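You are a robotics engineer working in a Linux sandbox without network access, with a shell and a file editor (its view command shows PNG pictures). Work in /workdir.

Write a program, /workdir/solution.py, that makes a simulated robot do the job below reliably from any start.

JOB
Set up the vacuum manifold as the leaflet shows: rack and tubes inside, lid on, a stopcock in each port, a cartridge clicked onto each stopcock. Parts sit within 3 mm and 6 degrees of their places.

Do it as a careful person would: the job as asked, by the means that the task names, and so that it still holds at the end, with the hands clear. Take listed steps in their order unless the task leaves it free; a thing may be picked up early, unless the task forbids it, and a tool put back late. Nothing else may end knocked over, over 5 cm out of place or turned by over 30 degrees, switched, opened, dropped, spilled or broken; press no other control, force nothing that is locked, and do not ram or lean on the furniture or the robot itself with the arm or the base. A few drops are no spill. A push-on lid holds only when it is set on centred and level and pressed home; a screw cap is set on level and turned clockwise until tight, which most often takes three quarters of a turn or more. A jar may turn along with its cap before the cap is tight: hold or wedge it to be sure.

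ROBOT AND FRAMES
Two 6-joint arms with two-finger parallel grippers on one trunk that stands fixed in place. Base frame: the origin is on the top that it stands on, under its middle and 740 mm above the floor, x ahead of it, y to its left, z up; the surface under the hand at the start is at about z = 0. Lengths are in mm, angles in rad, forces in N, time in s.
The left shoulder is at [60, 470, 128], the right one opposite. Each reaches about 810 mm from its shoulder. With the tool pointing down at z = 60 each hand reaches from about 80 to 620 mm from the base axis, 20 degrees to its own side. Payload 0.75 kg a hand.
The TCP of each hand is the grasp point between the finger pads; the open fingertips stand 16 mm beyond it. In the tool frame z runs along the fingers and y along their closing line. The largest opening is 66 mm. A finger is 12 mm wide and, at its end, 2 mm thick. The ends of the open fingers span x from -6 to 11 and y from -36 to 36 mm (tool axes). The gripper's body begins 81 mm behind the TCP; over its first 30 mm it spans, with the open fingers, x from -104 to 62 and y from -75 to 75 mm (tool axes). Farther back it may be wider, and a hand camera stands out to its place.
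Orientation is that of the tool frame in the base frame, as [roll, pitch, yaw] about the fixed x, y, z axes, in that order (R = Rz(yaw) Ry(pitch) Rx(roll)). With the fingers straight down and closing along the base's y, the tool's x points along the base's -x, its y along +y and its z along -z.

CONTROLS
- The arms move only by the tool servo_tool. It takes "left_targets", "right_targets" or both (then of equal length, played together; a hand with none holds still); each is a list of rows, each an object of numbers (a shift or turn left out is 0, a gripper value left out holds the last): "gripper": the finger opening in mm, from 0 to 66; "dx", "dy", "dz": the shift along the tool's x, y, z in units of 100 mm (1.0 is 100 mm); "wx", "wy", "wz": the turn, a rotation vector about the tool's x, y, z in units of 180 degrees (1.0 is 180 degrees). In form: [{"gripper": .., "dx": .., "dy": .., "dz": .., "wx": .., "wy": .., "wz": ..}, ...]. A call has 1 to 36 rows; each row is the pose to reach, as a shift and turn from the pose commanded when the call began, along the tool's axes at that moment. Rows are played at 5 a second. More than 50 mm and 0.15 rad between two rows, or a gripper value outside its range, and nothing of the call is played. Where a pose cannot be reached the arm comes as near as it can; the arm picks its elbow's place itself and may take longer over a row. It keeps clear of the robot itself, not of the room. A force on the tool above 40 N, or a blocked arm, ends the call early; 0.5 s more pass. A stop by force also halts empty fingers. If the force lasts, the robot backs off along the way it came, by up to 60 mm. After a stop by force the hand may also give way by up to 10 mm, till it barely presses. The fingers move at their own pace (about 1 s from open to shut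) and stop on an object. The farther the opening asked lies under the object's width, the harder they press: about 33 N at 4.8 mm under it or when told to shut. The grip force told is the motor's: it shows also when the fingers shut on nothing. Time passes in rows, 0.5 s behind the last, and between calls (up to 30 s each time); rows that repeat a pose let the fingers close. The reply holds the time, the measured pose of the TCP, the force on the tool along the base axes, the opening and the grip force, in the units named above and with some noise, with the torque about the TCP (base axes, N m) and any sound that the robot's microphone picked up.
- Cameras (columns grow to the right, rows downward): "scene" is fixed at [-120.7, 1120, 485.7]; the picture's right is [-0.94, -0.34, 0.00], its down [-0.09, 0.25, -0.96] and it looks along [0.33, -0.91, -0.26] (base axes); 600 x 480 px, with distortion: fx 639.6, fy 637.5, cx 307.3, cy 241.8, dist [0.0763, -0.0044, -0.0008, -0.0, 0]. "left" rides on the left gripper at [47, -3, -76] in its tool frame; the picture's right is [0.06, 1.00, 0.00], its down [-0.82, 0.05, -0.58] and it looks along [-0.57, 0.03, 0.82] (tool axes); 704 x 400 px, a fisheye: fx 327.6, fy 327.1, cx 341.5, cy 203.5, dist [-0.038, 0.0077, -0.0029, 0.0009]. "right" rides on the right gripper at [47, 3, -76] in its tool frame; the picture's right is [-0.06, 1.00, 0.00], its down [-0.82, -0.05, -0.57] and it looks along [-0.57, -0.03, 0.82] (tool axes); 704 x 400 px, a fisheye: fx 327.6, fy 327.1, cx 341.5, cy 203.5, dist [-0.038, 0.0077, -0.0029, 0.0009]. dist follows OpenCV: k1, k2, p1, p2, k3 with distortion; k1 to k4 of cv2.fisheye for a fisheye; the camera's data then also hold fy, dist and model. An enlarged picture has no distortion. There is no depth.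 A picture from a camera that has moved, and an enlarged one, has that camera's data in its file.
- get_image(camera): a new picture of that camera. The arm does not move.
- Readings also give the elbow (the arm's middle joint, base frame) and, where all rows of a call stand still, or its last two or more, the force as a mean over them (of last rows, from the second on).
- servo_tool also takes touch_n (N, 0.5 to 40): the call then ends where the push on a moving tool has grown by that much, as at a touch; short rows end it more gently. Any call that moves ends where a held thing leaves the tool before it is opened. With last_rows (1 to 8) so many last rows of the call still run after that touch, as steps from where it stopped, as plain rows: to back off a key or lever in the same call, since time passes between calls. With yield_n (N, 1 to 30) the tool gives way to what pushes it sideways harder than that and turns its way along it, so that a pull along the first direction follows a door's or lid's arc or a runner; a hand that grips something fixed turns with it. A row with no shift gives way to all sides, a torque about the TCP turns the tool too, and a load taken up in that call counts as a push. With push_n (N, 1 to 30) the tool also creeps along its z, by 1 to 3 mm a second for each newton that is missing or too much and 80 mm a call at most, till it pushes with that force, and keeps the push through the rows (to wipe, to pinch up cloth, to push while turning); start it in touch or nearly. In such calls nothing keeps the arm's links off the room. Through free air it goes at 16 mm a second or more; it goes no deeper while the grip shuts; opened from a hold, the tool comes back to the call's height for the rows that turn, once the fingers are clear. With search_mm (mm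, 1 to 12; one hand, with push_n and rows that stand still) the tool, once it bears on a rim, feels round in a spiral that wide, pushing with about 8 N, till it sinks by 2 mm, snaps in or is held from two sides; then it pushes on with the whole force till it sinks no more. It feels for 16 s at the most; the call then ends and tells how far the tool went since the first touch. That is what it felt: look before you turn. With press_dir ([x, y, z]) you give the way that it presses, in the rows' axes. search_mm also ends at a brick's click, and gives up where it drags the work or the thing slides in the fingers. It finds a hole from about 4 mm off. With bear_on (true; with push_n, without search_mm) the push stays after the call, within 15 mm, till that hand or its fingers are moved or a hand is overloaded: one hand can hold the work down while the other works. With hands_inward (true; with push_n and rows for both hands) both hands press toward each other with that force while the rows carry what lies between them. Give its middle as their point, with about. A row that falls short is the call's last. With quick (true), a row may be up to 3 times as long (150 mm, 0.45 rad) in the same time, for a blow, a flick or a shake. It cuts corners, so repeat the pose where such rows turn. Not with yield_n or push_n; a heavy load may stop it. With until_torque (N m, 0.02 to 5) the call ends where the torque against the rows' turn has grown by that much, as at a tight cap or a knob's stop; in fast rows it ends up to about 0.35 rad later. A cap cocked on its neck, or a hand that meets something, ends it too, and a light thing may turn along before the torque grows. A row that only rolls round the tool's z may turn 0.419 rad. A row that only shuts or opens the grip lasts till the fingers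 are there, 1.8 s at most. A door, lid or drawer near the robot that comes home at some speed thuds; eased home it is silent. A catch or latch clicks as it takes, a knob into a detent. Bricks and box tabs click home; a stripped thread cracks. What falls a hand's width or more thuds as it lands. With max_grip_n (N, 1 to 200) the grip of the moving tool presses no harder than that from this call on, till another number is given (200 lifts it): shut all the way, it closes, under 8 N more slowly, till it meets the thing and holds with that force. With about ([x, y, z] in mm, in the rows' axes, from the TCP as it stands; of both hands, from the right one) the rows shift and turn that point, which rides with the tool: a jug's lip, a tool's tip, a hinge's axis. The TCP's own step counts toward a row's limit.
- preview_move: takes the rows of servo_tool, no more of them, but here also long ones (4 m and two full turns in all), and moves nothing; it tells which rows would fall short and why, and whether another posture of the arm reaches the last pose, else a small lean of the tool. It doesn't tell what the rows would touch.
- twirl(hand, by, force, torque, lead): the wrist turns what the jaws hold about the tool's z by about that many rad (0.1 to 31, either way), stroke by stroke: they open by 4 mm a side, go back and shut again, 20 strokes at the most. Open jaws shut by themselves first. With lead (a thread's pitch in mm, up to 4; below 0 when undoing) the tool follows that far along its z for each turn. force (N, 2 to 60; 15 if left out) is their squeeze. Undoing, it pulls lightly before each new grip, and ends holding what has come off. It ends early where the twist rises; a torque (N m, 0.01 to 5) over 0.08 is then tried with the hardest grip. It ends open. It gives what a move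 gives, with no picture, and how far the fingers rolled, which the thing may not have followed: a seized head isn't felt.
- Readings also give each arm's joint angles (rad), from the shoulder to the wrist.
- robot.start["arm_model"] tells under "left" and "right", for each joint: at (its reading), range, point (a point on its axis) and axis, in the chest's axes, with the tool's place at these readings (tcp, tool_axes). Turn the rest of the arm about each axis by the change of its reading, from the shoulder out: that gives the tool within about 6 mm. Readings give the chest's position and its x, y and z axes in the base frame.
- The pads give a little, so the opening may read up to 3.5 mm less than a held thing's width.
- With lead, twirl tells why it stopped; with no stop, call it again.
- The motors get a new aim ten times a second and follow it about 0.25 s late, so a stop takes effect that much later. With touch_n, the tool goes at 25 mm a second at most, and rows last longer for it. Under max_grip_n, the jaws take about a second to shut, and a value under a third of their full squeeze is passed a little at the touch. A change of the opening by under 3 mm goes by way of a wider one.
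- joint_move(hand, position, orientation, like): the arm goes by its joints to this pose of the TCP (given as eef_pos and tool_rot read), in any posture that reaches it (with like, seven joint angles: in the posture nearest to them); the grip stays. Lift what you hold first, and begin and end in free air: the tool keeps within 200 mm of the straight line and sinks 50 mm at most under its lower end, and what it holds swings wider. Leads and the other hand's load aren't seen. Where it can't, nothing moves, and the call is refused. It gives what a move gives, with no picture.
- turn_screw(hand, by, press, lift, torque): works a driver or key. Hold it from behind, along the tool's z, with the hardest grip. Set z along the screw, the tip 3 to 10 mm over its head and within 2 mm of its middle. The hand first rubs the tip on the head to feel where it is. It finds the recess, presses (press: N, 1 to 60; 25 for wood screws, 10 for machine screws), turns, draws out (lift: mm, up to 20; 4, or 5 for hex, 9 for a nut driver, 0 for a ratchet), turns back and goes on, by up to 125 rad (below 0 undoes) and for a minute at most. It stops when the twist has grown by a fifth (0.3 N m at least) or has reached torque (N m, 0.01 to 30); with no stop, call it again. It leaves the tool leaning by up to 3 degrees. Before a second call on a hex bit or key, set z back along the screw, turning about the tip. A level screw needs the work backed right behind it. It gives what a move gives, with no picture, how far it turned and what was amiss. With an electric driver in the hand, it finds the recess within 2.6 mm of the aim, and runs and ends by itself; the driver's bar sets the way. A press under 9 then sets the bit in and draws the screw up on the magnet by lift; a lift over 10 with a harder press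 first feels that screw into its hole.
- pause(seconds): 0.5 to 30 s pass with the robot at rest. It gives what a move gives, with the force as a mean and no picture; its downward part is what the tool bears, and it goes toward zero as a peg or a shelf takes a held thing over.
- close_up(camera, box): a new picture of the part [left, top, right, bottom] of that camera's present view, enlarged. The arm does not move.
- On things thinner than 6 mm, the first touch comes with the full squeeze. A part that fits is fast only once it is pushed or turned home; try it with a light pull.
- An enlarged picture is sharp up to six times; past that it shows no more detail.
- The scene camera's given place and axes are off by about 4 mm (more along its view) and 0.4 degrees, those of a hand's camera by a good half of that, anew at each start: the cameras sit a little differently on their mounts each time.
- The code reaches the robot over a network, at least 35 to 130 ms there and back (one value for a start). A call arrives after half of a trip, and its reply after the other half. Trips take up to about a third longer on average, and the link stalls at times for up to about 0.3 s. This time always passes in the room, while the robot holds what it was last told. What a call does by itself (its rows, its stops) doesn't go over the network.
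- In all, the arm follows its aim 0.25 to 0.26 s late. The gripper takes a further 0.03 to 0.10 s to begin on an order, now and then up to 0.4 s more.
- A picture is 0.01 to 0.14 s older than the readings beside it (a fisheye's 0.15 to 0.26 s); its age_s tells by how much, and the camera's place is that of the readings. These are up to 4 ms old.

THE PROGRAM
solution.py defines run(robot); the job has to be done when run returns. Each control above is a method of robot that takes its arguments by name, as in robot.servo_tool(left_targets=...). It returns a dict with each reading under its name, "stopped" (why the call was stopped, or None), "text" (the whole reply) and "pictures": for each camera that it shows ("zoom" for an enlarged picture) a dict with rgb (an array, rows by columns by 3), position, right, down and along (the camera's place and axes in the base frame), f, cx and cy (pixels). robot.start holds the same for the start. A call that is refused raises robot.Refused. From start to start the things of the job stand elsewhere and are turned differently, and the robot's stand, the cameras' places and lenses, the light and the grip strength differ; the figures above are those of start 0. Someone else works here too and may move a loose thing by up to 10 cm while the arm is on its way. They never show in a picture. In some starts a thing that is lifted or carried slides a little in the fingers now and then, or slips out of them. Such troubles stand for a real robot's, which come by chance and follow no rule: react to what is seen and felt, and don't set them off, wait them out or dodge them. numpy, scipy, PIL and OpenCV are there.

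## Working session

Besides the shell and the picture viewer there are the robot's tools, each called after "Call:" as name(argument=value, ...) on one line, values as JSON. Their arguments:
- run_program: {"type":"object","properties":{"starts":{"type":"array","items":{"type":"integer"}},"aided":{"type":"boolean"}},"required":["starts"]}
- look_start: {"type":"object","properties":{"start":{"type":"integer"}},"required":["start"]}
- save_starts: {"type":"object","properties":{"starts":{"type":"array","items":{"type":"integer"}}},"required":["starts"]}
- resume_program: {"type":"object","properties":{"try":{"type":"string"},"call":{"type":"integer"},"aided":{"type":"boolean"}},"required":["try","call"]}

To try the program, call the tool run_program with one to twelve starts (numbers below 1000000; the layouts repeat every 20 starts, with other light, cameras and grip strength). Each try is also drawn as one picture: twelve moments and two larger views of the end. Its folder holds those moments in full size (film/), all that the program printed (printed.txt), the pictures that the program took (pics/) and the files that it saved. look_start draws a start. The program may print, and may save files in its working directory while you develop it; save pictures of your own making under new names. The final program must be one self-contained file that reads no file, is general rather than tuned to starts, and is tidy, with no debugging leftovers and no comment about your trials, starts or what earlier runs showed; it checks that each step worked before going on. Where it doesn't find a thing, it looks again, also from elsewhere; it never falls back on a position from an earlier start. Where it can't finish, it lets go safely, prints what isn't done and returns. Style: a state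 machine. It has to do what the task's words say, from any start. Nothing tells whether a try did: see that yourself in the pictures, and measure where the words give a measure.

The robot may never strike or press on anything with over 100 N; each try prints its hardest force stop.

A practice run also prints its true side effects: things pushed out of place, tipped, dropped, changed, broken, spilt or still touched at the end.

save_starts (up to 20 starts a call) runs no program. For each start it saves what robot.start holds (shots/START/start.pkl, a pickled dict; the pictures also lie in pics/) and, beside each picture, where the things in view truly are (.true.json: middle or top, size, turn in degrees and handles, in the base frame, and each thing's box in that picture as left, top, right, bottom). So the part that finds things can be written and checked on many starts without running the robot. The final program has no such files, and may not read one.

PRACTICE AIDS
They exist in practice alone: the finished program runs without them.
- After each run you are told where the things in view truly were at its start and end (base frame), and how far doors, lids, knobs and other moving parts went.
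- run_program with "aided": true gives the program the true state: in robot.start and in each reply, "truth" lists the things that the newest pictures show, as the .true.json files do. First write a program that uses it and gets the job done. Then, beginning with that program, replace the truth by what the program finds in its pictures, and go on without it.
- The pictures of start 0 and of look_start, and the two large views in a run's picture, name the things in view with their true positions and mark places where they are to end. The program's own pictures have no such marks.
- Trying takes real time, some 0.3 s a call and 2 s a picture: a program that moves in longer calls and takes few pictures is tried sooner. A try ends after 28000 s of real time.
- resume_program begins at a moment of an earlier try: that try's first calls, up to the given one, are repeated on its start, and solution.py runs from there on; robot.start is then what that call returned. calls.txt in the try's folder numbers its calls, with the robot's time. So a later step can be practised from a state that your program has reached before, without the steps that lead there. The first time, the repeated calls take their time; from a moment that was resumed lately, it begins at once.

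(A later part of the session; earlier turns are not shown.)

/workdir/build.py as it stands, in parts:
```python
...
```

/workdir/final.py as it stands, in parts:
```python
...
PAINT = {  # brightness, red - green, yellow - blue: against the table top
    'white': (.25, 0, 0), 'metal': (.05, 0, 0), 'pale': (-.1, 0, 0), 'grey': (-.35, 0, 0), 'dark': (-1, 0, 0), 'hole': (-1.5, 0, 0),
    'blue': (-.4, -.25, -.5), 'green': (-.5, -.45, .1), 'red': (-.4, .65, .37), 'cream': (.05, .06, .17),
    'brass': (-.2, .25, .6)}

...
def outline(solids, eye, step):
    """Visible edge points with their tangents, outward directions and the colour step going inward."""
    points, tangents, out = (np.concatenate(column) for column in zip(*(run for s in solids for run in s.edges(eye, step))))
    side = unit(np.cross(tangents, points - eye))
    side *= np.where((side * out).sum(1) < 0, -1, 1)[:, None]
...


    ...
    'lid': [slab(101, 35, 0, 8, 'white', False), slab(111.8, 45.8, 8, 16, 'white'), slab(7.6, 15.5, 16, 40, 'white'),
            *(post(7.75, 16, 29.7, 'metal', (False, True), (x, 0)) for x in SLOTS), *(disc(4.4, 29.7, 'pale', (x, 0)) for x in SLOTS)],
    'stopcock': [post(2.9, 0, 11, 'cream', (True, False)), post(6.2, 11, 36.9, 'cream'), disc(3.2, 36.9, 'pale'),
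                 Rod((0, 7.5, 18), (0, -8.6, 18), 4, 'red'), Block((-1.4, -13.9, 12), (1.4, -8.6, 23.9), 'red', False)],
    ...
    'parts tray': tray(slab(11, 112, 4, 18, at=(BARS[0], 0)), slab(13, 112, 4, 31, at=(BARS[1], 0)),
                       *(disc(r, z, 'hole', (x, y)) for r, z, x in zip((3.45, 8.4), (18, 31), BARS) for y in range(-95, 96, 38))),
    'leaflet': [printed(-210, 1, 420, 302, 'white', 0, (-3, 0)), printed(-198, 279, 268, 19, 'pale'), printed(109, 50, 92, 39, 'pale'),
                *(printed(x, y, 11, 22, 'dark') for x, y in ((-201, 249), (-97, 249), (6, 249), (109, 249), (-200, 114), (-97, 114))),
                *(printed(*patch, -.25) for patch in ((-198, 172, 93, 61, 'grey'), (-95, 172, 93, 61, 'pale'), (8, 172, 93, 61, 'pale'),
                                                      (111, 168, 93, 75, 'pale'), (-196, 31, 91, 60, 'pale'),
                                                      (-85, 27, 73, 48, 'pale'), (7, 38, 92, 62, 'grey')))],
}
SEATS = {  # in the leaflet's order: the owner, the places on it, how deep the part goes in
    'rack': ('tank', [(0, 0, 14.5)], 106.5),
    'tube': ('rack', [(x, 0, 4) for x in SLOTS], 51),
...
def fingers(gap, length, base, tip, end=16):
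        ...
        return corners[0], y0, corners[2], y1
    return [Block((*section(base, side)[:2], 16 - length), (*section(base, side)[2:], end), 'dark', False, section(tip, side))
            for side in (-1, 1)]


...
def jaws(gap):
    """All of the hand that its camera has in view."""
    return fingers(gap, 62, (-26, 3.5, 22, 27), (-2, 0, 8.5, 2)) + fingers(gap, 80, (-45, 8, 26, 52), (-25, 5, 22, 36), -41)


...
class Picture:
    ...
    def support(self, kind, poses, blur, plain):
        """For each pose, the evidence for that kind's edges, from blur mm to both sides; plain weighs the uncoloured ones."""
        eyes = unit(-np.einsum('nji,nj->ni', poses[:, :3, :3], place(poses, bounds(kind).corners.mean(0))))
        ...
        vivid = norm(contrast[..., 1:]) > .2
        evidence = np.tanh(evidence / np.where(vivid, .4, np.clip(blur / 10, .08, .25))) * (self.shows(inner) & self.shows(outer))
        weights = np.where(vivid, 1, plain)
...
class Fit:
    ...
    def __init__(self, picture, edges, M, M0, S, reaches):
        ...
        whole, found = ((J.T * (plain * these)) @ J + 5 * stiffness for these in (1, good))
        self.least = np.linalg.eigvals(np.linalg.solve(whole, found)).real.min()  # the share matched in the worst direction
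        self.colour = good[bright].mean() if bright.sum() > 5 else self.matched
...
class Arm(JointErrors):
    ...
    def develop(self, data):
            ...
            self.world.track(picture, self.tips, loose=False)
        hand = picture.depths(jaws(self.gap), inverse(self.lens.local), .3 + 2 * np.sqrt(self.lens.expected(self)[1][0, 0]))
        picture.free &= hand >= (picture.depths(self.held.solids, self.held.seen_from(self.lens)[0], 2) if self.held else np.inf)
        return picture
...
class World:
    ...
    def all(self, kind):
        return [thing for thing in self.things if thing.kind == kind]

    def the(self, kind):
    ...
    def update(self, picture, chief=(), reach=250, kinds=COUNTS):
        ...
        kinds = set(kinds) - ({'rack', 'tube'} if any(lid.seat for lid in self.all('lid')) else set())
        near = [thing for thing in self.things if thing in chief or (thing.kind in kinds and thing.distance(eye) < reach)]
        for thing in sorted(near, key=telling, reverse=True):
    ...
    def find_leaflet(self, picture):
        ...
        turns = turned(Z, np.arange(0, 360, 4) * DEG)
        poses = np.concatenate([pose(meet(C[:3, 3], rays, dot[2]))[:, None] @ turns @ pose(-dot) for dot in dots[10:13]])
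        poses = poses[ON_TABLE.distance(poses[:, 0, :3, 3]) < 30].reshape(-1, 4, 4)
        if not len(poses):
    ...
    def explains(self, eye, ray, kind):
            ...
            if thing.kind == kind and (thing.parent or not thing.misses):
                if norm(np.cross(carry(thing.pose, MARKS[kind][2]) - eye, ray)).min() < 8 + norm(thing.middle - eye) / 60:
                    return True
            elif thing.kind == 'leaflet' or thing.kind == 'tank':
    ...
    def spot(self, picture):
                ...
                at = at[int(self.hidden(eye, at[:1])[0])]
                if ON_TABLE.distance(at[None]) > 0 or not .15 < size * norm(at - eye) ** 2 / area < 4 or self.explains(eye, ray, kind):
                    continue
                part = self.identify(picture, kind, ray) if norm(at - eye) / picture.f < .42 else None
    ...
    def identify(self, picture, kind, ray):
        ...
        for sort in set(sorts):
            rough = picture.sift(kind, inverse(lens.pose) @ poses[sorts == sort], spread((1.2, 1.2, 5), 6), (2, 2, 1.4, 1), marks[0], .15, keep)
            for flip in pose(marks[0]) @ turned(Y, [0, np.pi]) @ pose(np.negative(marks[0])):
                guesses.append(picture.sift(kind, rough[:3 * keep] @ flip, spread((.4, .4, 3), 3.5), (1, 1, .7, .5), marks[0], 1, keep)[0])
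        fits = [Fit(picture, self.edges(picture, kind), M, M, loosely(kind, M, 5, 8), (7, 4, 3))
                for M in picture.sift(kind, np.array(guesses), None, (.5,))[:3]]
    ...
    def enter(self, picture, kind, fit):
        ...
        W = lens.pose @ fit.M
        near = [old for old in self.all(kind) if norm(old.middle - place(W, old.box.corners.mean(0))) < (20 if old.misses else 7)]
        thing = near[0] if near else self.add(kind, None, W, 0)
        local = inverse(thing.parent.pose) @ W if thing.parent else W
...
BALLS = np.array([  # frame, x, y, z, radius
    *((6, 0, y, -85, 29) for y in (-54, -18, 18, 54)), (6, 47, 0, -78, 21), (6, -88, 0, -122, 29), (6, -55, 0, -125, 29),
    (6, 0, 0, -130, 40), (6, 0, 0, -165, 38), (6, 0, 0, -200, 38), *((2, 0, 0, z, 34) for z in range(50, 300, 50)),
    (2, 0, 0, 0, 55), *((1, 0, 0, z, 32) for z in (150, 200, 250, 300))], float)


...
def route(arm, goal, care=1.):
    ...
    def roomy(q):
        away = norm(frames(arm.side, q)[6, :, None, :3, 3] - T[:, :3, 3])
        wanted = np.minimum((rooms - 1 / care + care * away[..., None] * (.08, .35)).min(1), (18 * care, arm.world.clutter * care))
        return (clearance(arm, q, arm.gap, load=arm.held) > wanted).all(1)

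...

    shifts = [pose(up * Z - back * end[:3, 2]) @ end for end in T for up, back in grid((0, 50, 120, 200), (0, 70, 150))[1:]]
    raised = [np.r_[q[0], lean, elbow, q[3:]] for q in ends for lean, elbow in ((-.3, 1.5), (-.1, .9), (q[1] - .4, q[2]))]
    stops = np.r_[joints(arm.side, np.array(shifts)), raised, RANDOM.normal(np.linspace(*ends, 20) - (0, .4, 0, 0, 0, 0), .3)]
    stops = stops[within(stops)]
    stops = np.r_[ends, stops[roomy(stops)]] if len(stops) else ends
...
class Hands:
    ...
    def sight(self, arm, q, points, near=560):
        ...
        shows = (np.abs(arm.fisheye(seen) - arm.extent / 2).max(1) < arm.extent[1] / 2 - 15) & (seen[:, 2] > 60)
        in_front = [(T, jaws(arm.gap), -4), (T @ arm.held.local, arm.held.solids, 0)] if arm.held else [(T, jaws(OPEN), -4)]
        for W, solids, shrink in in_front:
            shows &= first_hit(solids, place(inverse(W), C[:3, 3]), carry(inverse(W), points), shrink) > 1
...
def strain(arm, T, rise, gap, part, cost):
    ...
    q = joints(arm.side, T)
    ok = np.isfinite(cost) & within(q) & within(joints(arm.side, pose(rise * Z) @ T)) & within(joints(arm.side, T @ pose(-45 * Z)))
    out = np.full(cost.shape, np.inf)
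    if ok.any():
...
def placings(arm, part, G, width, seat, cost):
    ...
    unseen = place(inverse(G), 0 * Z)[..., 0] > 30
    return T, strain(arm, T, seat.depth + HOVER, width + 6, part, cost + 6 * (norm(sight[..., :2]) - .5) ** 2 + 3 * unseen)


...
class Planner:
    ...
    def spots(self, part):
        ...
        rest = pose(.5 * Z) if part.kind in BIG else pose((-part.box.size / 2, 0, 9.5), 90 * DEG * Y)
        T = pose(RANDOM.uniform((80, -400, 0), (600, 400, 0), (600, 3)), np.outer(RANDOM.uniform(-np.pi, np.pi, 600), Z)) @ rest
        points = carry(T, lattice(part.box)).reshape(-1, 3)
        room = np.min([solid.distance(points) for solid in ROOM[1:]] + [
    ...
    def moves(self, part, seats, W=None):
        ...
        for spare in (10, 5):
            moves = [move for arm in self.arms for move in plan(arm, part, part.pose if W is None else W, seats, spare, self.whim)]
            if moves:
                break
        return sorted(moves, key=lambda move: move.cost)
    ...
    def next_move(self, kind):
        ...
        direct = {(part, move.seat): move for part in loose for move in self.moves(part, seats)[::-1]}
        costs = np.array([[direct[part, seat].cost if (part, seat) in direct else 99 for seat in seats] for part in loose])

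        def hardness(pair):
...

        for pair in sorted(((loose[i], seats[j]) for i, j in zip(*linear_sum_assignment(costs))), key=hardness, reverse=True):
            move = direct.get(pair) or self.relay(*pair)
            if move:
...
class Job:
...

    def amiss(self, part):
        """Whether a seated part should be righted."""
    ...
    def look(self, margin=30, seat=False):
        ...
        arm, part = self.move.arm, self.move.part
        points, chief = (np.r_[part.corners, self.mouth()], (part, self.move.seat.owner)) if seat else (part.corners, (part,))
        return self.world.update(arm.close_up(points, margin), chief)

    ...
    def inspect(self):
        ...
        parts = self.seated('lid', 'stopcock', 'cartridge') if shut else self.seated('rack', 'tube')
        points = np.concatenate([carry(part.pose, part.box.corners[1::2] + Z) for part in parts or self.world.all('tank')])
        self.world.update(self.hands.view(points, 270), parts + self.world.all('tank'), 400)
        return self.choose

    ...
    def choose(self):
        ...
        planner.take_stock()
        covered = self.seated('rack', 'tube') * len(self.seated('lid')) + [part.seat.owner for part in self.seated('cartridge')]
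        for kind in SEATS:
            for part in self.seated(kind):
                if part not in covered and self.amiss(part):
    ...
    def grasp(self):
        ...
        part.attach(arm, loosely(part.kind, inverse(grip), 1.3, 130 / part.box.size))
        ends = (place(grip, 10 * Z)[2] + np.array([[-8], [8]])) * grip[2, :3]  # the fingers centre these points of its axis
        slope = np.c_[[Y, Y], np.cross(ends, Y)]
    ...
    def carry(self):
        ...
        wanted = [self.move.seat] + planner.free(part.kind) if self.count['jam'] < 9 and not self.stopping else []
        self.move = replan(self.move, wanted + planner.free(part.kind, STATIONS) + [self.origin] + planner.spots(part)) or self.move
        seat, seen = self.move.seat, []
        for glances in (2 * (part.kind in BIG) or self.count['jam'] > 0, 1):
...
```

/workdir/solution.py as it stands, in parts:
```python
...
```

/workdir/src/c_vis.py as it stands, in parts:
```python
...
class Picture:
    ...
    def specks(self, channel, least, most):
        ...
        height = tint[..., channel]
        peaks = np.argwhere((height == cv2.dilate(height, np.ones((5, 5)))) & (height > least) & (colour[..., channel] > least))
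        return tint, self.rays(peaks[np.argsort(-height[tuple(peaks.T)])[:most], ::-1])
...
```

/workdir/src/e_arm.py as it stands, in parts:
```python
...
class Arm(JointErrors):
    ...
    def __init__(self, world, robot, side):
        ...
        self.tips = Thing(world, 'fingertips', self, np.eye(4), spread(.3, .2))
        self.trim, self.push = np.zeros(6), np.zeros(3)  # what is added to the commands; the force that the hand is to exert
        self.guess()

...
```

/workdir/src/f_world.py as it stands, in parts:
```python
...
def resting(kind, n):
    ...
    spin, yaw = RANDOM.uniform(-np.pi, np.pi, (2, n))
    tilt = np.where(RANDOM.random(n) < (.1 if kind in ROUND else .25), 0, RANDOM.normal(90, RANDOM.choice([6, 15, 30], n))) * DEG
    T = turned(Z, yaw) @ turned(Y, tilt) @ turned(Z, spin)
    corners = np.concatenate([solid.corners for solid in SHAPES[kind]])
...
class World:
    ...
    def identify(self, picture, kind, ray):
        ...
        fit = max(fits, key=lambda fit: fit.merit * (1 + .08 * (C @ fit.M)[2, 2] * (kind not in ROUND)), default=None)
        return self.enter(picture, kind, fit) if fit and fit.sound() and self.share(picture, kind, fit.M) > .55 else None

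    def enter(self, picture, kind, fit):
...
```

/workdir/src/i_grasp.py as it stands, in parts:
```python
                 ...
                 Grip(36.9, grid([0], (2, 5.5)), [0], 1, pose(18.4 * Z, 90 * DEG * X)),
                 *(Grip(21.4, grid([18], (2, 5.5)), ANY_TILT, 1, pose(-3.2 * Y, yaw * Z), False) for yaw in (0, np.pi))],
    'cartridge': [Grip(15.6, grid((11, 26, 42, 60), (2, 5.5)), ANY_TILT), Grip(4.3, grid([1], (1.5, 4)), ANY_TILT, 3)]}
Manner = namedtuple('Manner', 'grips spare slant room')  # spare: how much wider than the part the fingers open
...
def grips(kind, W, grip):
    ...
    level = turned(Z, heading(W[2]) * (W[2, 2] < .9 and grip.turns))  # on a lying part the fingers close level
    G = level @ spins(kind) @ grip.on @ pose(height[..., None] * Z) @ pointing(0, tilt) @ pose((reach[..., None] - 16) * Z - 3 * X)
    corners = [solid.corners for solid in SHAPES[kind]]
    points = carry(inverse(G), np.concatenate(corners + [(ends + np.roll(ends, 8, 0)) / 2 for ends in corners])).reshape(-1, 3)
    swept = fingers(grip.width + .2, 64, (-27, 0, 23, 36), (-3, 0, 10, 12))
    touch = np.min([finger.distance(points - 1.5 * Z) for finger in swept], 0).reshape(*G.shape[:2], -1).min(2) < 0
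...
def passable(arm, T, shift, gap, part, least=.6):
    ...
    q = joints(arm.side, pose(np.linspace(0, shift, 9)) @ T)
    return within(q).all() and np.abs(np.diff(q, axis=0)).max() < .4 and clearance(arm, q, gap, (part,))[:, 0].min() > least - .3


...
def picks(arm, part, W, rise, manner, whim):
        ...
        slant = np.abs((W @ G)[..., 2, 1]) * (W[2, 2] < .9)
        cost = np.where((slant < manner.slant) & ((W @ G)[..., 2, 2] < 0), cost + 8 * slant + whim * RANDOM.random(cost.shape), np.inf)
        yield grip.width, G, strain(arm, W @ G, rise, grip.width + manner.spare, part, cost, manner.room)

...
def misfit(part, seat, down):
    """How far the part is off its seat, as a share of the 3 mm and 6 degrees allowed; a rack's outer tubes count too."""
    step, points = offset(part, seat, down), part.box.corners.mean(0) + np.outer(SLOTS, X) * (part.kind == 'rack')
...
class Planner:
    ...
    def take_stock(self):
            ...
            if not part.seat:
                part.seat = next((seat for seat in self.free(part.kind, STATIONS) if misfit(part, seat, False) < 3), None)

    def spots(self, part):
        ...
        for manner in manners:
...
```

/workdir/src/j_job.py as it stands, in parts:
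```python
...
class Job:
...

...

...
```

```bash
cd /workdir && cat sub.py && python build.py before.py && cat > tidy1.py <<'EOT'
from sub import sub
sub('a',"""    'white': (.25, 0, 0), 'metal': (.05, 0, 0), 'pale': (-.1, 0, 0), 'grey': (-.35, 0, 0), 'dark': (-1, 0, 0), 'hole': (-1.5, 0, 0),
    'blue': (-.4, -.25, -.5), 'green': (-.5, -.45, .1), 'red': (-.4, .65, .37), 'cream': (.05, .06, .17),
    'brass': (-.2, .25, .6)}""","""    'white': (.25, 0, 0), 'metal': (.05, 0, 0), 'pale': (-.1, 0, 0), 'grey': (-.35, 0, 0), 'dark': (-1, 0, 0),
    'hole': (-1.5, 0, 0), 'blue': (-.4, -.25, -.5), 'green': (-.5, -.45, .1), 'red': (-.4, .65, .37),
    'cream': (.05, .06, .17), 'brass': (-.2, .25, .6)}""",
"""    points, tangents, out = (np.concatenate(column) for column in zip(*(run for s in solids for run in s.edges(eye, step))))
""","""    runs = [run for solid in solids for run in solid.edges(eye, step)]
    points, tangents, out = (np.concatenate(column) for column in zip(*runs))
""")
sub('b',"""(x, 0)) for x in SLOTS), *(disc(4.4""","""(x, 0)) for x in SLOTS),
            *(disc(4.4""",
"""(18, 31), BARS) for y in range(-95, 96, 38))),""","""(18, 31), BARS)
                         for y in range(-95, 96, 38))),""",
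"""printed(-198, 279, 268, 19, 'pale'), printed(109, 50, 92, 39, 'pale'),
                *(printed(x, y, 11, 22, 'dark') for x, y in ((-201, 249), (-97, 249), (6, 249), (109, 249), (-200, 114), (-97, 114))),
                *(printed(*patch, -.25) for patch in ((-198, 172, 93, 61, 'grey'), (-95, 172, 93, 61, 'pale'), (8, 172, 93, 61, 'pale'),
                                                      (111, 168, 93, 75, 'pale'), (-196, 31, 91, 60, 'pale'),
                                                      (-85, 27, 73, 48, 'pale'), (7, 38, 92, 62, 'grey')))],""",
"""printed(-198, 279, 268, 19, 'pale'),
                printed(109, 50, 92, 39, 'pale'),
                *(printed(x, y, 11, 22, 'dark') for x, y in (
                    (-201, 249), (-97, 249), (6, 249), (109, 249), (-200, 114), (-97, 114))),
                *(printed(*patch, -.25) for patch in (
                    (-198, 172, 93, 61, 'grey'), (-95, 172, 93, 61, 'pale'), (8, 172, 93, 61, 'pale'),
                    (111, 168, 93, 75, 'pale'), (-196, 31, 91, 60, 'pale'), (-85, 27, 73, 48, 'pale'),
                    (7, 38, 92, 62, 'grey')))],""",
"""end), 'dark', False, section(tip, side))
            for side in (-1, 1)]""","""end), 'dark', False,
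                  section(tip, side)) for side in (-1, 1)]""",
"""    return fingers(gap, 62, (-26, 3.5, 22, 27), (-2, 0, 8.5, 2)) + fingers(gap, 80, (-45, 8, 26, 52), (-25, 5, 22, 36), -41)""",
"""    return (fingers(gap, 62, (-26, 3.5, 22, 27), (-2, 0, 8.5, 2))
            + fingers(gap, 80, (-45, 8, 26, 52), (-25, 5, 22, 36), -41))""")
sub('c',"""        peaks = np.argwhere((height == cv2.dilate(height, np.ones((5, 5)))) & (height > least) & (colour[..., channel] > least))""",
"""        highest = height == cv2.dilate(height, np.ones((5, 5)))
        peaks = np.argwhere(highest & (height > least) & (colour[..., channel] > least))""",
'''"""For each pose, the evidence for that kind's edges, from blur mm to both sides; plain weighs the uncoloured ones."""''',
'''"""Each pose's evidence for that kind's edges, from blur mm to both sides; plain weighs uncoloured edges."""''',
"""        evidence = np.tanh(evidence / np.where(vivid, .4, np.clip(blur / 10, .08, .25))) * (self.shows(inner) & self.shows(outer))""",
"""        shows = self.shows(inner) & self.shows(outer)
        evidence = np.tanh(evidence / np.where(vivid, .4, np.clip(blur / 10, .08, .25))) * shows""",
"""  # the share matched in the worst direction""","""  # share matched in the worst direction""")
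sub('e',"""        self.trim, self.push = np.zeros(6), np.zeros(3)  # what is added to the commands; the force that the hand is to exert
""","""        self.trim = np.zeros(6)  # what is added to the commands
        self.push = np.zeros(3)  # the force that the hand is to exert
""",
"""        hand = picture.depths(jaws(self.gap), inverse(self.lens.local), .3 + 2 * np.sqrt(self.lens.expected(self)[1][0, 0]))
""","""        doubt = np.sqrt(self.lens.expected(self)[1][0, 0])
        hand = picture.depths(jaws(self.gap), inverse(self.lens.local), .3 + 2 * doubt)
        load = picture.depths(self.held.solids, self.held.seen_from(self.lens)[0], 2) if self.held else np.inf
""",
"""hand >= (picture.depths(self.held.solids, self.held.seen_from(self.lens)[0], 2) if self.held else np.inf)""","hand >= load")
sub('f',"""    tilt = np.where(RANDOM.random(n) < (.1 if kind in ROUND else .25), 0, RANDOM.normal(90, RANDOM.choice([6, 15, 30], n))) * DEG
""","""    stands = RANDOM.random(n) < (.1 if kind in ROUND else .25)
    tilt = np.where(stands, 0, RANDOM.normal(90, RANDOM.choice([6, 15, 30], n))) * DEG
""",
"""for thing in self.things if thing in chief or (""","""for thing in self.things
                if thing in chief or (""",
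"""@ turns @ pose(-dot) for dot in dots[10:13]])""","""@ turns @ pose(-dot)
                                for dot in dots[10:13]])""",
"""                if norm(np.cross(carry(thing.pose, MARKS[kind][2]) - eye, ray)).min() < 8 + norm(thing.middle - eye) / 60:
""","""                miss = norm(np.cross(carry(thing.pose, MARKS[kind][2]) - eye, ray)).min()
                if miss < 8 + norm(thing.middle - eye) / 60:
""",
"""                if ON_TABLE.distance(at[None]) > 0 or not .15 < size * norm(at - eye) ** 2 / area < 4 or self.explains(eye, ray, kind):
""","""                sized = .15 < size * norm(at - eye) ** 2 / area < 4
                if ON_TABLE.distance(at[None]) > 0 or not sized or self.explains(eye, ray, kind):
""",
"""(2, 2, 1.4, 1), marks[0], .15, keep)""","""(2, 2, 1.4, 1),
                                 marks[0], .15, keep)""",
"""(1, 1, .7, .5), marks[0], 1, keep)""","""(1, 1, .7, .5),
                                    marks[0], 1, keep)""",
"""        return self.enter(picture, kind, fit) if fit and fit.sound() and self.share(picture, kind, fit.M) > .55 else None
""","""        if fit and fit.sound() and self.share(picture, kind, fit.M) > .55:
            return self.enter(picture, kind, fit)
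        return None
""",
"""for old in self.all(kind) if norm(old.middle""","""for old in self.all(kind)
                if norm(old.middle""")
sub('g',"""(6, 47, 0, -78, 21), (6, -88, 0, -122, 29), (6, -55, 0, -125, 29),
    (6, 0, 0, -130, 40), (6, 0, 0, -165, 38), (6, 0, 0, -200, 38), *((2, 0, 0, z, 34) for z in range(50, 300, 50)),
    (2, 0, 0, 0, 55), *((1, 0, 0, z, 32) for z in (150, 200, 250, 300))], float)""",
"""(6, 47, 0, -78, 21), (6, -88, 0, -122, 29),
    (6, -55, 0, -125, 29), (6, 0, 0, -130, 40), (6, 0, 0, -165, 38), (6, 0, 0, -200, 38),
    *((2, 0, 0, z, 34) for z in range(50, 300, 50)), (2, 0, 0, 0, 55),
    *((1, 0, 0, z, 32) for z in (150, 200, 250, 300))], float)""",
"""(.08, .35)).min(1), (18 * care""","""(.08, .35)).min(1),
                            (18 * care""",
"""@ end for end in T for up, back""","""@ end
              for end in T for up, back""",
"""q[3:]] for q in ends for lean""","""q[3:]]
              for q in ends for lean""",
"""    stops = np.r_[joints(arm.side, np.array(shifts)), raised, RANDOM.normal(np.linspace(*ends, 20) - (0, .4, 0, 0, 0, 0), .3)]
""","""    detours = RANDOM.normal(np.linspace(*ends, 20) - (0, .4, 0, 0, 0, 0), .3)
    stops = np.r_[joints(arm.side, np.array(shifts)), raised, detours]
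""")
sub('h',"""        in_front = [(T, jaws(arm.gap), -4), (T @ arm.held.local, arm.held.solids, 0)] if arm.held else [(T, jaws(OPEN), -4)]
""","""        in_front = [(T, jaws(arm.gap if arm.held else OPEN), -4)]
        if arm.held:
            in_front.append((T @ arm.held.local, arm.held.solids, 0))
""")
sub('i',"""pose(-3.2 * Y, yaw * Z), False) for yaw in (0, np.pi))],""","""pose(-3.2 * Y, yaw * Z), False)
                   for yaw in (0, np.pi))],""",
"""    G = level @ spins(kind) @ grip.on @ pose(height[..., None] * Z) @ pointing(0, tilt) @ pose((reach[..., None] - 16) * Z - 3 * X)
""","""    G = (level @ spins(kind) @ grip.on @ pose(height[..., None] * Z) @ pointing(0, tilt)
         @ pose((reach[..., None] - 16) * Z - 3 * X))
""",
"""    points = carry(inverse(G), np.concatenate(corners + [(ends + np.roll(ends, 8, 0)) / 2 for ends in corners])).reshape(-1, 3)
""","""    middles = [(ends + np.roll(ends, 8, 0)) / 2 for ends in corners]
    points = carry(inverse(G), np.concatenate(corners + middles)).reshape(-1, 3)
""",
"""    ok = np.isfinite(cost) & within(q) & within(joints(arm.side, pose(rise * Z) @ T)) & within(joints(arm.side, T @ pose(-45 * Z)))
""","""    above, behind = joints(arm.side, pose(rise * Z) @ T), joints(arm.side, T @ pose(-45 * Z))
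    ok = np.isfinite(cost) & within(q) & within(above) & within(behind)
""",
"""    return within(q).all() and np.abs(np.diff(q, axis=0)).max() < .4 and clearance(arm, q, gap, (part,))[:, 0].min() > least - .3
""","""    smooth = within(q).all() and np.abs(np.diff(q, axis=0)).max() < .4
    return smooth and clearance(arm, q, gap, (part,))[:, 0].min() > least - .3
""",
"""    return T, strain(arm, T, seat.depth + HOVER, width + 6, part, cost + 6 * (norm(sight[..., :2]) - .5) ** 2 + 3 * unseen)
""","""    cost = cost + 6 * (norm(sight[..., :2]) - .5) ** 2 + 3 * unseen
    return T, strain(arm, T, seat.depth + HOVER, width + 6, part, cost)
""",
"""        cost = np.where((slant < manner.slant) & ((W @ G)[..., 2, 2] < 0), cost + 8 * slant + whim * RANDOM.random(cost.shape), np.inf)
""","""        usable = (slant < manner.slant) & ((W @ G)[..., 2, 2] < 0)
        cost = np.where(usable, cost + 8 * slant + whim * RANDOM.random(cost.shape), np.inf)
""",
"""allowed; a rack's outer tubes count too.""","""allowed; a rack's ends count too.""",
"""                part.seat = next((seat for seat in self.free(part.kind, STATIONS) if misfit(part, seat, False) < 3), None)
""","""                stations = self.free(part.kind, STATIONS)
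                part.seat = next((seat for seat in stations if misfit(part, seat, False) < 3), None)
""",
"""        T = pose(RANDOM.uniform((80, -400, 0), (600, 400, 0), (600, 3)), np.outer(RANDOM.uniform(-np.pi, np.pi, 600), Z)) @ rest
""","""        places, yaws = RANDOM.uniform((80, -400, 0), (600, 400, 0), (600, 3)), RANDOM.uniform(-np.pi, np.pi, 600)
        T = pose(places, np.outer(yaws, Z)) @ rest
""",
"""            moves = [move for arm in self.arms for move in plan(arm, part, part.pose if W is None else W, seats, manner, self.whim)]
""","""            moves = [move for arm in self.arms
                     for move in plan(arm, part, part.pose if W is None else W, seats, manner, self.whim)]
""",
"""else 99 for seat in seats] for part in loose])""","""else 99 for seat in seats]
                          for part in loose])""",
"""        for pair in sorted(((loose[i], seats[j]) for i, j in zip(*linear_sum_assignment(costs))), key=hardness, reverse=True):
""","""        pairs = [(loose[i], seats[j]) for i, j in zip(*linear_sum_assignment(costs))]
        for pair in sorted(pairs, key=hardness, reverse=True):
""")
sub('j',"""        points, chief = (np.r_[part.corners, self.mouth()], (part, self.move.seat.owner)) if seat else (part.corners, (part,))
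""","""        points = np.r_[part.corners, self.mouth()] if seat else part.corners
        chief = (part, self.move.seat.owner) if seat else (part,)
""",
"""            if self.tries(('first survey', self.hands.restarts), 40 if any(map(self.world.missing, BIG)) else 18 * unsure):
""","""            most = 40 if any(map(self.world.missing, BIG)) else 18 * unsure
            if self.tries(('first survey', self.hands.restarts), most):
""",
"""        self.hands.examine(min(hints, key=lambda hint: 1000 * len(visits(hint)) + norm(hint.at - self.arms[1].pose[:3, 3])))
""","""        hand = self.arms[1].pose[:3, 3]
        self.hands.examine(min(hints, key=lambda hint: 1000 * len(visits(hint)) + norm(hint.at - hand)))
""",
"""        points = np.concatenate([carry(part.pose, part.box.corners[1::2] + Z) for part in parts or self.world.all('tank')])
        self.world.update(self.hands.view(points, 270), parts + self.world.all('tank'), 400)
""","""        tank = self.world.all('tank')
        points = np.concatenate([carry(part.pose, part.box.corners[1::2] + Z) for part in parts or tank])
        self.world.update(self.hands.view(points, 270), parts + tank, 400)
""",
"""        if kind and (world.missing(SEATS[kind][0]) or len(world.all(kind)) == len(self.seated(kind)) or kind in BIG and world.missing(kind)):
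""","""        if kind and self.lacking(kind):
""",
"""    def amiss(self, part):""",'''    def lacking(self, kind):
        """Whether the next part of that kind, or what it goes on, has yet to be found."""
        none_left = len(self.world.all(kind)) == len(self.seated(kind))
        return none_left or self.world.missing(SEATS[kind][0]) or (kind in BIG and self.world.missing(kind))

    def amiss(self, part):''',
"""        covered = self.seated('rack', 'tube') * len(self.seated('lid')) + [part.seat.owner for part in self.seated('cartridge')]
        covered += self.seated('rack') * (kind == 'tube')
""","""        covered = self.seated('rack', 'tube') * len(self.seated('lid')) + self.seated('rack') * (kind == 'tube')
        covered += [part.seat.owner for part in self.seated('cartridge')]
""",
"""  # the fingers centre these points of its axis""","""  # the fingers centre these two points""",
"""        self.move = replan(self.move, wanted + planner.free(part.kind, STATIONS) + [self.origin] + planner.spots(part)) or self.move
""","""        others = planner.free(part.kind, STATIONS) + [self.origin] + planner.spots(part)
        self.move = replan(self.move, wanted + others) or self.move
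""",
"""            if glances and seat.depth and seat.owner.misses and all(thing.base is not seat.owner.base for thing in seen):
""","""            gone = seat.depth and seat.owner.misses and all(thing.base is not seat.owner.base for thing in seen)
            if glances and gone:
""",
"""        for peck in range(1 + 3 * (self.count['jam'] > 0)):
            aside = turned(Z, 2.1 * peck + 2.4 * self.count['jam'])[:2, 0] * (peck > 0) * min(.8 + .2 * self.count['jam'], 2)
""","""        jams = self.count['jam']
        for peck in range(4 if jams else 1):
            aside = turned(Z, 2.1 * peck + 2.4 * jams)[:2, 0] * (peck > 0) * min(.8 + .2 * jams, 2)
""",
"""        if part not in self.look(15, True) + [part] * part.settled and part not in self.look(60, True) and (part.misses or not seat.depth):
            return self.miss
        return self.choose
""","""        seen = part in self.look(15, True) or part.settled or part in self.look(60, True)
        return self.choose if seen or (seat.depth and not part.misses) else self.miss
""")
EOT
python tidy1.py; awk 'length>120 {print FILENAME":"FNR":"$0}' src/*.py; python build.py; python -m py_compile final.py; diff <(cat before.py) final.py | grep -c '^[<>]'
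```

```text
def sub(f,*pairs):
    f=f if '/' in f or f.endswith('.py') else __import__('glob').glob(f'/workdir/src/{f}_*.py')[0]
    s=open(f).read()
    for a,b in zip(pairs[::2],pairs[1::2]):
        assert s.count(a)==1,(f,a,s.count(a))
        s=s.replace(a,b)
    open(f,'w').write(s)
186
```

```bash
cd /workdir && OMP_NUM_THREADS=1 timeout 500 python dry.py v 0 | tail -3; rm before.py; rm -rf snap/038; cp -r src snap/038; python build.py solution.py; wc solution.py
```

```text
0 OK 11 Rl2 Tl3 Tl3 Tl2 Tl2 Tl2 Tl2 Lr3 sr8 Sr3 Sr3 Sl3 Sr3 Sl3 cr19 cr11 cr9 cr9 cr8 cr7
  2118  13605 108378 solution.py
```

Call:
run_program(starts=[200,201,202,203,215,216,217,219])

```text
start 200: the program ran to its end; ended at 1183 s after 592 calls; force stops 0; side effects: none; picture: runs/038_start200/film.png
truly, at the start (base frame, mm): vacuum tank middle [281.0, 13.0, 61.0], turned -87.0 degrees; collection rack middle [174.0, 279.0, 52.0], turned -93.0 degrees; collection tube middle [292.0, 335.0, 49.0], turned -93.0 degrees; collection tube middle [289.0, 273.0, 49.0], turned -93.0 degrees; collection tube middle [286.0, 211.0, 49.0], turned -93.0 degrees; collection tube middle [377.0, 330.0, 49.0], turned -93.0 degrees; collection tube middle [374.0, 268.0, 49.0], turned -93.0 degrees; manifold lid middle [195.0, -280.0, 24.0], turned -90.0 degrees; stopcock middle [430.0, 72.0, 19.0], turned -172.0 degrees; stopcock middle [405.0, -465.0, 19.0], turned -166.0 degrees; stopcock middle [454.0, -10.0, 19.0], turned 162.0 degrees; stopcock middle [568.0, -374.0, 19.0], turned -7.0 degrees; stopcock middle [191.0, -94.0, 19.0], turned 79.0 degrees; stopcock middle [445.0, -149.0, 19.0], turned -94.0 degrees; extraction cartridge middle [49.0, -107.0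, 9.0], turned -32.0 degrees; extraction cartridge middle [359.0, -199.0, 13.0], turned 178.0 degrees
truly, at the end (base frame, mm): vacuum tank middle [281.0, 13.0, 61.0], turned -87.0 degrees; collection rack middle [292.0, 14.0, 63.0], turned -87.0 degrees; collection tube middle [292.0, 36.0, 64.0], turned -177.0 degrees; collection tube middle [295.0, -67.0, 64.0], turned -177.0 degrees; collection tube middle [290.0, 67.0, 64.0], turned -177.0 degrees; collection tube middle [293.0, -8.0, 64.0], turned -177.0 degrees; collection tube middle [294.0, -38.0, 64.0], turned -178.0 degrees; manifold lid middle [292.0, 13.0, 134.0], turned 93.0 degrees; stopcock middle [284.0, 95.0, 151.0], turned -88.0 degrees; stopcock middle [290.0, -39.0, 151.0], turned -88.0 degrees; stopcock middle [285.0, 65.0, 151.0], turned -84.0 degrees; stopcock middle [292.0, -69.0, 151.0], turned -86.0 degrees; stopcock middle [289.0, -9.0, 151.0], turned -86.0 degrees; stopcock middle [287.0, 35.0, 151.0], turned -88.0 degrees; extraction cartridge middle [289.0, 65.0, 198.0], turned 2.0 degrees; extraction cartridge middle [288.0, 95.0, 198.0], turned -73.0 degrees
the stopcock did not go in
the cartridge did not go in

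start 201: the program ran to its end; ended at 1265 s after 589 calls; force stops 0; side effects: none; picture: runs/038_start201/film.png
truly, at the start (base frame, mm): vacuum tank middle [334.0, -5.0, 61.0], turned -87.0 degrees; collection rack middle [155.0, 2.0, 48.0], turned -78.0 degrees; collection tube middle [363.0, 332.0, 49.0], turned -89.0 degrees; collection tube middle [364.0, 270.0, 49.0], turned -89.0 degrees; collection tube middle [365.0, 208.0, 49.0], turned -89.0 degrees; collection tube middle [448.0, 333.0, 49.0], turned -89.0 degrees; collection tube middle [449.0, 271.0, 49.0], turned -89.0 degrees; collection tube middle [450.0, 209.0, 49.0], turned -89.0 degrees; manifold lid middle [245.0, -280.0, 24.0], turned -90.0 degrees; stopcock middle [451.0, 46.0, 19.0], turned -142.0 degrees; stopcock middle [76.0, -149.0, 19.0], turned 59.0 degrees; stopcock middle [447.0, -127.0, 19.0], turned 83.0 degrees; stopcock middle [241.0, -36.0, 19.0], turned 27.0 degrees; stopcock middle [321.0, -284.0, 23.0], turned 68.0 degrees; stopcock middle [485.0, -334.0, 23.0], turned -63.0 degrees; extraction cartridge middle [446.0, 109.0, 9.0], turned -85.0 degrees
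truly, at the end (base frame, mm): vacuum tank middle [334.0, -6.0, 61.0], turned -87.0 degrees; collection rack middle [344.0, -5.0, 63.0], turned -87.0 degrees; collection tube middle [342.0, 18.0, 64.0], turned -177.0 degrees; collection tube middle [341.0, 46.0, 64.0], turned -176.0 degrees; collection tube middle [347.0, -58.0, 64.0], turned 3.0 degrees; collection tube middle [349.0, -87.0, 64.0], turned -6.0 degrees; collection tube middle [346.0, -26.0, 64.0], turned -177.0 degrees; manifold lid middle [343.0, -5.0, 134.0], turned 93.0 degrees; stopcock middle [336.0, 46.0, 151.0], turned -87.0 degrees; stopcock middle [342.0, -58.0, 151.0], turned -87.0 degrees; stopcock middle [341.0, -27.0, 151.0], turned -88.0 degrees; stopcock middle [335.0, 77.0, 151.0], turned -88.0 degrees; stopcock middle [344.0, -87.0, 151.0], turned -87.0 degrees; stopcock middle [338.0, 16.0, 151.0], turned -88.0 degrees; extraction cartridge middle [342.0, 17.0, 198.0], turned -80.0 degrees; extraction cartridge middle [345.0, -27.0, 198.0], turned -5.0 degrees
miss: the cartridge did not show where it was

start 202: the program ran to its end; ended at 1610 s after 776 calls; force stops 0; side effects: none; picture: runs/038_start202/film.png
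truly, at the start (base frame, mm): vacuum tank middle [190.0, -66.0, 61.0], turned -174.0 degrees; collection rack middle [250.0, 270.0, 52.0], turned -90.0 degrees; collection tube middle [365.0, 332.0, 49.0], turned -90.0 degrees; collection tube middle [365.0, 270.0, 49.0], turned -90.0 degrees; collection tube middle [365.0, 208.0, 49.0], turned -90.0 degrees; collection tube middle [450.0, 332.0, 49.0], turned -90.0 degrees; collection tube middle [450.0, 270.0, 49.0], turned -90.0 degrees; collection tube middle [450.0, 208.0, 49.0], turned -90.0 degrees; manifold lid middle [245.0, -280.0, 24.0], turned -90.0 degrees; stopcock middle [482.0, -42.0, 19.0], turned 29.0 degrees; stopcock middle [420.0, -30.0, 19.0], turned 145.0 degrees; stopcock middle [138.0, -303.0, 5.0], turned -85.0 degrees; stopcock middle [131.0, -284.0, 19.0], turned 72.0 degrees; stopcock middle [332.0, -249.0, 23.0], turned -17.0 degrees; stopcock middle [447.0, -467.0, 19.0], turned 56.0 degrees; extraction cartridge middle [416.0, 39.0, 9.0], turned -5.0 degrees
truly, at the end (base frame, mm): vacuum tank middle [190.0, -66.0, 61.0], turned -174.0 degrees; collection rack middle [191.0, -74.0, 63.0], turned 6.0 degrees; collection tube middle [170.0, -76.0, 64.0], turned -76.0 degrees; collection tube middle [139.0, -80.0, 64.0], turned -94.0 degrees; collection tube middle [111.0, -83.0, 64.0], turned 82.0 degrees; collection tube middle [272.0, -65.0, 64.0], turned -131.0 degrees; collection tube middle [243.0, -68.0, 64.0], turned -94.0 degrees; collection tube middle [213.0, -73.0, 64.0], turned -94.0 degrees; manifold lid middle [191.0, -76.0, 134.0], turned 6.0 degrees; stopcock middle [169.0, -74.0, 151.0], turned -174.0 degrees; stopcock middle [272.0, -65.0, 151.0], turned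 -172.0 degrees; stopcock middle [109.0, -80.0, 151.0], turned -175.0 degrees; stopcock middle [242.0, -67.0, 151.0], turned -174.0 degrees; stopcock middle [212.0, -70.0, 151.0], turned -173.0 degrees; stopcock middle [139.0, -77.0, 151.0], turned -173.0 degrees; extraction cartridge middle [243.0, -71.0, 198.0], turned 142.0 degrees
grasp: the fingers did not get round the stopcock
grasp: the fingers did not get round the stopcock
grasp: the fingers did not get round the stopcock
grasp: the fingers did not get round the stopcock
the stopcock did not go in
grasp: the fingers did not get round the stopcock
grasp: the fingers did not get round the stopcock
grasp: the fingers missed the stopcock
lift: the right arm stopped: stopped in row 3 (right hand): the held thing left the tool; the commanded pose is now the measured one
miss: the stopcock did not show where it was
grasp: the fingers did not get round the stopcock
miss: the stopcock did not show where it was
miss: the stopcock did not show where it was

start 203: the program ran to its end; ended at 1339 s after 644 calls; force stops 0; side effects: none; picture: runs/038_start203/film.png
truly, at the start (base frame, mm): vacuum tank middle [335.0, -5.0, 61.0], turned -90.0 degrees; collection rack middle [234.0, 278.0, 52.0], turned -97.0 degrees; collection tube middle [356.0, 325.0, 49.0], turned -97.0 degrees; collection tube middle [348.0, 263.0, 49.0], turned -97.0 degrees; collection tube middle [340.0, 202.0, 49.0], turned -97.0 degrees; collection tube middle [440.0, 314.0, 49.0], turned -97.0 degrees; collection tube middle [432.0, 252.0, 49.0], turned -97.0 degrees; collection tube middle [424.0, 191.0, 49.0], turned -97.0 degrees; manifold lid middle [245.0, -280.0, 24.0], turned -90.0 degrees; stopcock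 middle [214.0, 46.0, 19.0], turned -118.0 degrees; stopcock middle [485.0, -241.0, 9.0], turned -92.0 degrees; stopcock middle [251.0, -3.0, 19.0], turned 38.0 degrees; stopcock middle [521.0, -526.0, 19.0], turned 160.0 degrees; stopcock middle [432.0, -129.0, 19.0], turned -168.0 degrees; stopcock middle [349.0, -148.0, 19.0], turned -32.0 degrees; extraction cartridge middle [604.0, -295.0, 9.0], turned -133.0 degrees
truly, at the end (base frame, mm): vacuum tank middle [305.0, -4.0, 61.0], turned -90.0 degrees; collection rack middle [315.0, -3.0, 63.0], turned 90.0 degrees; collection tube middle [315.0, -86.0, 64.0], turned 0.0 degrees; collection tube middle [315.0, -25.0, 64.0], turned -180.0 degrees; collection tube middle [314.0, -55.0, 64.0], turned -180.0 degrees; manifold lid middle [316.0, -3.0, 134.0], turned -90.0 degrees; stopcock middle [312.0, 79.0, 151.0], turned -91.0 degrees; stopcock middle [312.0, 19.0, 151.0], turned -89.0 degrees; stopcock middle [312.0, -25.0, 151.0], turned -90.0 degrees; stopcock middle [312.0, -85.0, 151.0], turned -91.0 degrees; stopcock middle [312.0, -55.0, 151.0], turned -89.0 degrees; stopcock middle [312.0, 49.0, 151.0], turned -89.0 degrees; extraction cartridge middle [316.0, 19.0, 198.0], turned -110.0 degrees; extraction cartridge middle [316.0, -55.0, 198.0], turned -53.0 degrees; extraction cartridge middle [315.0, 79.0, 198.0], turned -53.0 degrees; extraction cartridge middle [316.0, -85.0, 198.0], turned 13.0 degrees
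miss: the stopcock did not show where it was

start 215: the program ran to its end; ended at 1193 s after 574 calls; force stops 0; side effects: none; picture: runs/038_start215/film.png
truly, at the start (base frame, mm): vacuum tank middle [253.0, -53.0, 61.0], turned -176.0 degrees; collection rack middle [243.0, 207.0, 52.0], turned 97.0 degrees; collection tube middle [359.0, 275.0, 49.0], turned -93.0 degrees; collection tube middle [355.0, 213.0, 49.0], turned -93.0 degrees; collection tube middle [352.0, 151.0, 49.0], turned -93.0 degrees; collection tube middle [444.0, 270.0, 49.0], turned -93.0 degrees; collection tube middle [440.0, 208.0, 49.0], turned -93.0 degrees; collection tube middle [436.0, 146.0, 49.0], turned -93.0 degrees; manifold lid middle [278.0, -313.0, 24.0], turned -90.0 degrees; stopcock middle [530.0, -542.0, 19.0], turned 160.0 degrees; stopcock middle [365.0, -379.0, 23.0], turned 17.0 degrees; stopcock middle [474.0, -252.0, 23.0], turned 171.0 degrees; stopcock middle [406.0, -56.0, 19.0], turned -87.0 degrees; stopcock middle [669.0, -334.0, 19.0], turned -140.0 degrees; stopcock middle [488.0, -508.0, 19.0], turned -18.0 degrees; extraction cartridge middle [476.0, -40.0, 9.0], turned 19.0 degrees
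truly, at the end (base frame, mm): vacuum tank middle [253.0, -53.0, 61.0], turned -176.0 degrees; collection rack middle [253.0, -64.0, 63.0], turned 4.0 degrees; collection tube middle [305.0, -60.0, 64.0], turned -116.0 degrees; collection tube middle [232.0, -66.0, 64.0], turned -95.0 degrees; collection tube middle [202.0, -68.0, 64.0], turned -87.0 degrees; collection tube middle [275.0, -62.0, 64.0], turned 75.0 degrees; collection tube middle [171.0, -71.0, 64.0], turned 115.0 degrees; collection tube middle [335.0, -58.0, 64.0], turned 44.0 degrees; manifold lid middle [253.0, -64.0, 134.0], turned 4.0 degrees; stopcock middle [200.0, -64.0, 151.0], turned -175.0 degrees; stopcock middle [334.0, -55.0, 151.0], turned -176.0 degrees; stopcock middle [304.0, -57.0, 151.0], turned -176.0 degrees; stopcock middle [170.0, -66.0, 151.0], turned -178.0 degrees; stopcock middle [231.0, -62.0, 151.0], turned -178.0 degrees; stopcock middle [274.0, -59.0, 151.0], turned -176.0 degrees; extraction cartridge middle [304.0, -61.0, 198.0], turned -102.0 degrees

start 216: the program ran to its end; ended at 1298 s after 636 calls; force stops 0; side effects: none; picture: runs/038_start216/film.png
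truly, at the start (base frame, mm): vacuum tank middle [196.0, 2.0, 61.0], turned -70.0 degrees; collection rack middle [268.0, 285.0, 52.0], turned -63.0 degrees; collection tube middle [364.0, 337.0, 49.0], turned -90.0 degrees; collection tube middle [364.0, 275.0, 49.0], turned -90.0 degrees; collection tube middle [364.0, 213.0, 49.0], turned -90.0 degrees; collection tube middle [449.0, 337.0, 49.0], turned -90.0 degrees; collection tube middle [449.0, 275.0, 49.0], turned -90.0 degrees; collection tube middle [449.0, 213.0, 49.0], turned -90.0 degrees; manifold lid middle [241.0, -273.0, 24.0], turned -90.0 degrees; stopcock middle [431.0, -44.0, 19.0], turned -135.0 degrees; stopcock middle [384.0, 66.0, 19.0], turned -3.0 degrees; stopcock middle [332.0, -343.0, 23.0], turned -12.0 degrees; stopcock middle [398.0, -252.0, 9.0], turned 95.0 degrees; stopcock middle [541.0, -382.0, 19.0], turned 87.0 degrees; stopcock middle [278.0, -416.0, 19.0], turned 23.0 degrees; extraction cartridge middle [411.0, -110.0, 8.0], turned -50.0 degrees
truly, at the end (base frame, mm): vacuum tank middle [196.0, 2.0, 61.0], turned -70.0 degrees; collection rack middle [204.0, 5.0, 63.0], turned -70.0 degrees; collection tube middle [222.0, -44.0, 64.0], turned -160.0 degrees; collection tube middle [186.0, 54.0, 64.0], turned -160.0 degrees; collection tube middle [175.0, 82.0, 64.0], turned -160.0 degrees; collection tube middle [211.0, -16.0, 64.0], turned -160.0 degrees; collection tube middle [233.0, -72.0, 64.0], turned -160.0 degrees; collection tube middle [196.0, 26.0, 64.0], turned -160.0 degrees; manifold lid middle [204.0, 6.0, 134.0], turned -70.0 degrees; stopcock middle [228.0, -73.0, 151.0], turned -70.0 degrees; stopcock middle [182.0, 53.0, 151.0], turned -68.0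 degrees; stopcock middle [218.0, -45.0, 151.0], turned -72.0 degrees; stopcock middle [208.0, -17.0, 151.0], turned -70.0 degrees; stopcock middle [193.0, 25.0, 151.0], turned -71.0 degrees; stopcock middle [172.0, 81.0, 151.0], turned -69.0 degrees; extraction cartridge middle [176.0, 83.0, 198.0], turned 138.0 degrees

start 217: the program ran to its end; ended at 1396 s after 683 calls; force stops 0; side effects: none; picture: runs/038_start217/film.png
truly, at the start (base frame, mm): vacuum tank middle [304.0, 16.0, 61.0], turned -87.0 degrees; collection rack middle [200.0, 270.0, 52.0], turned -90.0 degrees; collection tube middle [315.0, 332.0, 49.0], turned -90.0 degrees; collection tube middle [315.0, 270.0, 49.0], turned -90.0 degrees; collection tube middle [315.0, 208.0, 49.0], turned -90.0 degrees; collection tube middle [400.0, 332.0, 49.0], turned -90.0 degrees; collection tube middle [400.0, 270.0, 49.0], turned -90.0 degrees; collection tube middle [400.0, 208.0, 49.0], turned -90.0 degrees; manifold lid middle [195.0, -280.0, 24.0], turned -90.0 degrees; stopcock middle [189.0, 35.0, 19.0], turned -109.0 degrees; stopcock middle [434.0, -173.0, 23.0], turned -179.0 degrees; stopcock middle [425.0, 50.0, 19.0], turned 109.0 degrees; stopcock middle [477.0, -436.0, 19.0], turned 90.0 degrees; stopcock middle [93.0, -226.0, 7.0], turned 86.0 degrees; stopcock middle [276.0, -228.0, 23.0], turned -11.0 degrees; extraction cartridge middle [284.0, -430.0, 8.0], turned 55.0 degrees
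truly, at the end (base frame, mm): vacuum tank middle [304.0, 16.0, 61.0], turned -87.0 degrees; collection rack middle [313.0, 17.0, 63.0], turned -87.0 degrees; collection tube middle [316.0, -35.0, 64.0], turned -147.0 degrees; collection tube middle [315.0, -5.0, 64.0], turned -177.0 degrees; collection tube middle [309.0, 98.0, 64.0], turned -177.0 degrees; collection tube middle [318.0, -66.0, 64.0], turned -167.0 degrees; collection tube middle [310.0, 69.0, 64.0], turned -167.0 degrees; collection tube middle [312.0, 38.0, 64.0], turned -177.0 degrees; manifold lid middle [314.0, 16.0, 134.0], turned 94.0 degrees; stopcock middle [305.0, 98.0, 151.0], turned -87.0 degrees; stopcock middle [315.0, -66.0, 151.0], turned -87.0 degrees; stopcock middle [307.0, 68.0, 151.0], turned -86.0 degrees; stopcock middle [312.0, -6.0, 151.0], turned -87.0 degrees; stopcock middle [308.0, 38.0, 151.0], turned -86.0 degrees; stopcock middle [313.0, -36.0, 151.0], turned -87.0 degrees; extraction cartridge middle [317.0, -35.0, 198.0], turned 37.0 degrees

start 219: the program ran to its end; ended at 1191 s after 590 calls; force stops 0; side effects: none; picture: runs/038_start219/film.png
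truly, at the start (base frame, mm): vacuum tank middle [216.0, 12.0, 61.0], turned 166.0 degrees; collection rack middle [175.0, 275.0, 52.0], turned -93.0 degrees; collection tube middle [293.0, 332.0, 49.0], turned -93.0 degrees; collection tube middle [290.0, 270.0, 49.0], turned -93.0 degrees; collection tube middle [287.0, 208.0, 49.0], turned -93.0 degrees; collection tube middle [378.0, 328.0, 49.0], turned -93.0 degrees; collection tube middle [375.0, 266.0, 49.0], turned -93.0 degrees; collection tube middle [372.0, 204.0, 49.0], turned -93.0 degrees; manifold lid middle [245.0, -280.0, 24.0], turned -90.0 degrees; stopcock middle [451.0, -40.0, 19.0], turned 167.0 degrees; stopcock middle [487.0, -220.0, 23.0], turned 145.0 degrees; stopcock middle [420.0, -53.0, 19.0], turned 2.0 degrees; stopcock middle [316.0, -331.0, 23.0], turned -122.0 degrees; stopcock middle [553.0, -338.0, 19.0], turned -154.0 degrees; stopcock middle [239.0, -111.0, 19.0], turned -126.0 degrees; extraction cartridge middle [465.0, 38.0, 9.0], turned -98.0 degrees
truly, at the end (base frame, mm): vacuum tank middle [216.0, 12.0, 61.0], turned 166.0 degrees; collection rack middle [214.0, 4.0, 63.0], turned 166.0 degrees; collection tube middle [236.0, -2.0, 64.0], turned -104.0 degrees; collection tube middle [134.0, 24.0, 64.0], turned -104.0 degrees; collection tube middle [193.0, 9.0, 64.0], turned -104.0 degrees; collection tube middle [294.0, -16.0, 64.0], turned 76.0 degrees; collection tube middle [164.0, 17.0, 64.0], turned -75.0 degrees; collection tube middle [265.0, -10.0, 64.0], turned -105.0 degrees; manifold lid middle [213.0, 2.0, 134.0], turned -14.0 degrees; stopcock middle [293.0, -14.0, 151.0], turned 165.0 degrees; stopcock middle [164.0, 19.0, 151.0], turned 163.0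 degrees; stopcock middle [134.0, 26.0, 151.0], turned 164.0 degrees; stopcock middle [235.0, 0.0, 151.0], turned 165.0 degrees; stopcock middle [264.0, -7.0, 151.0], turned 166.0 degrees; stopcock middle [192.0, 11.0, 151.0], turned 165.0 degrees; extraction cartridge middle [263.0, -11.0, 198.0], turned -179.0 degrees
```

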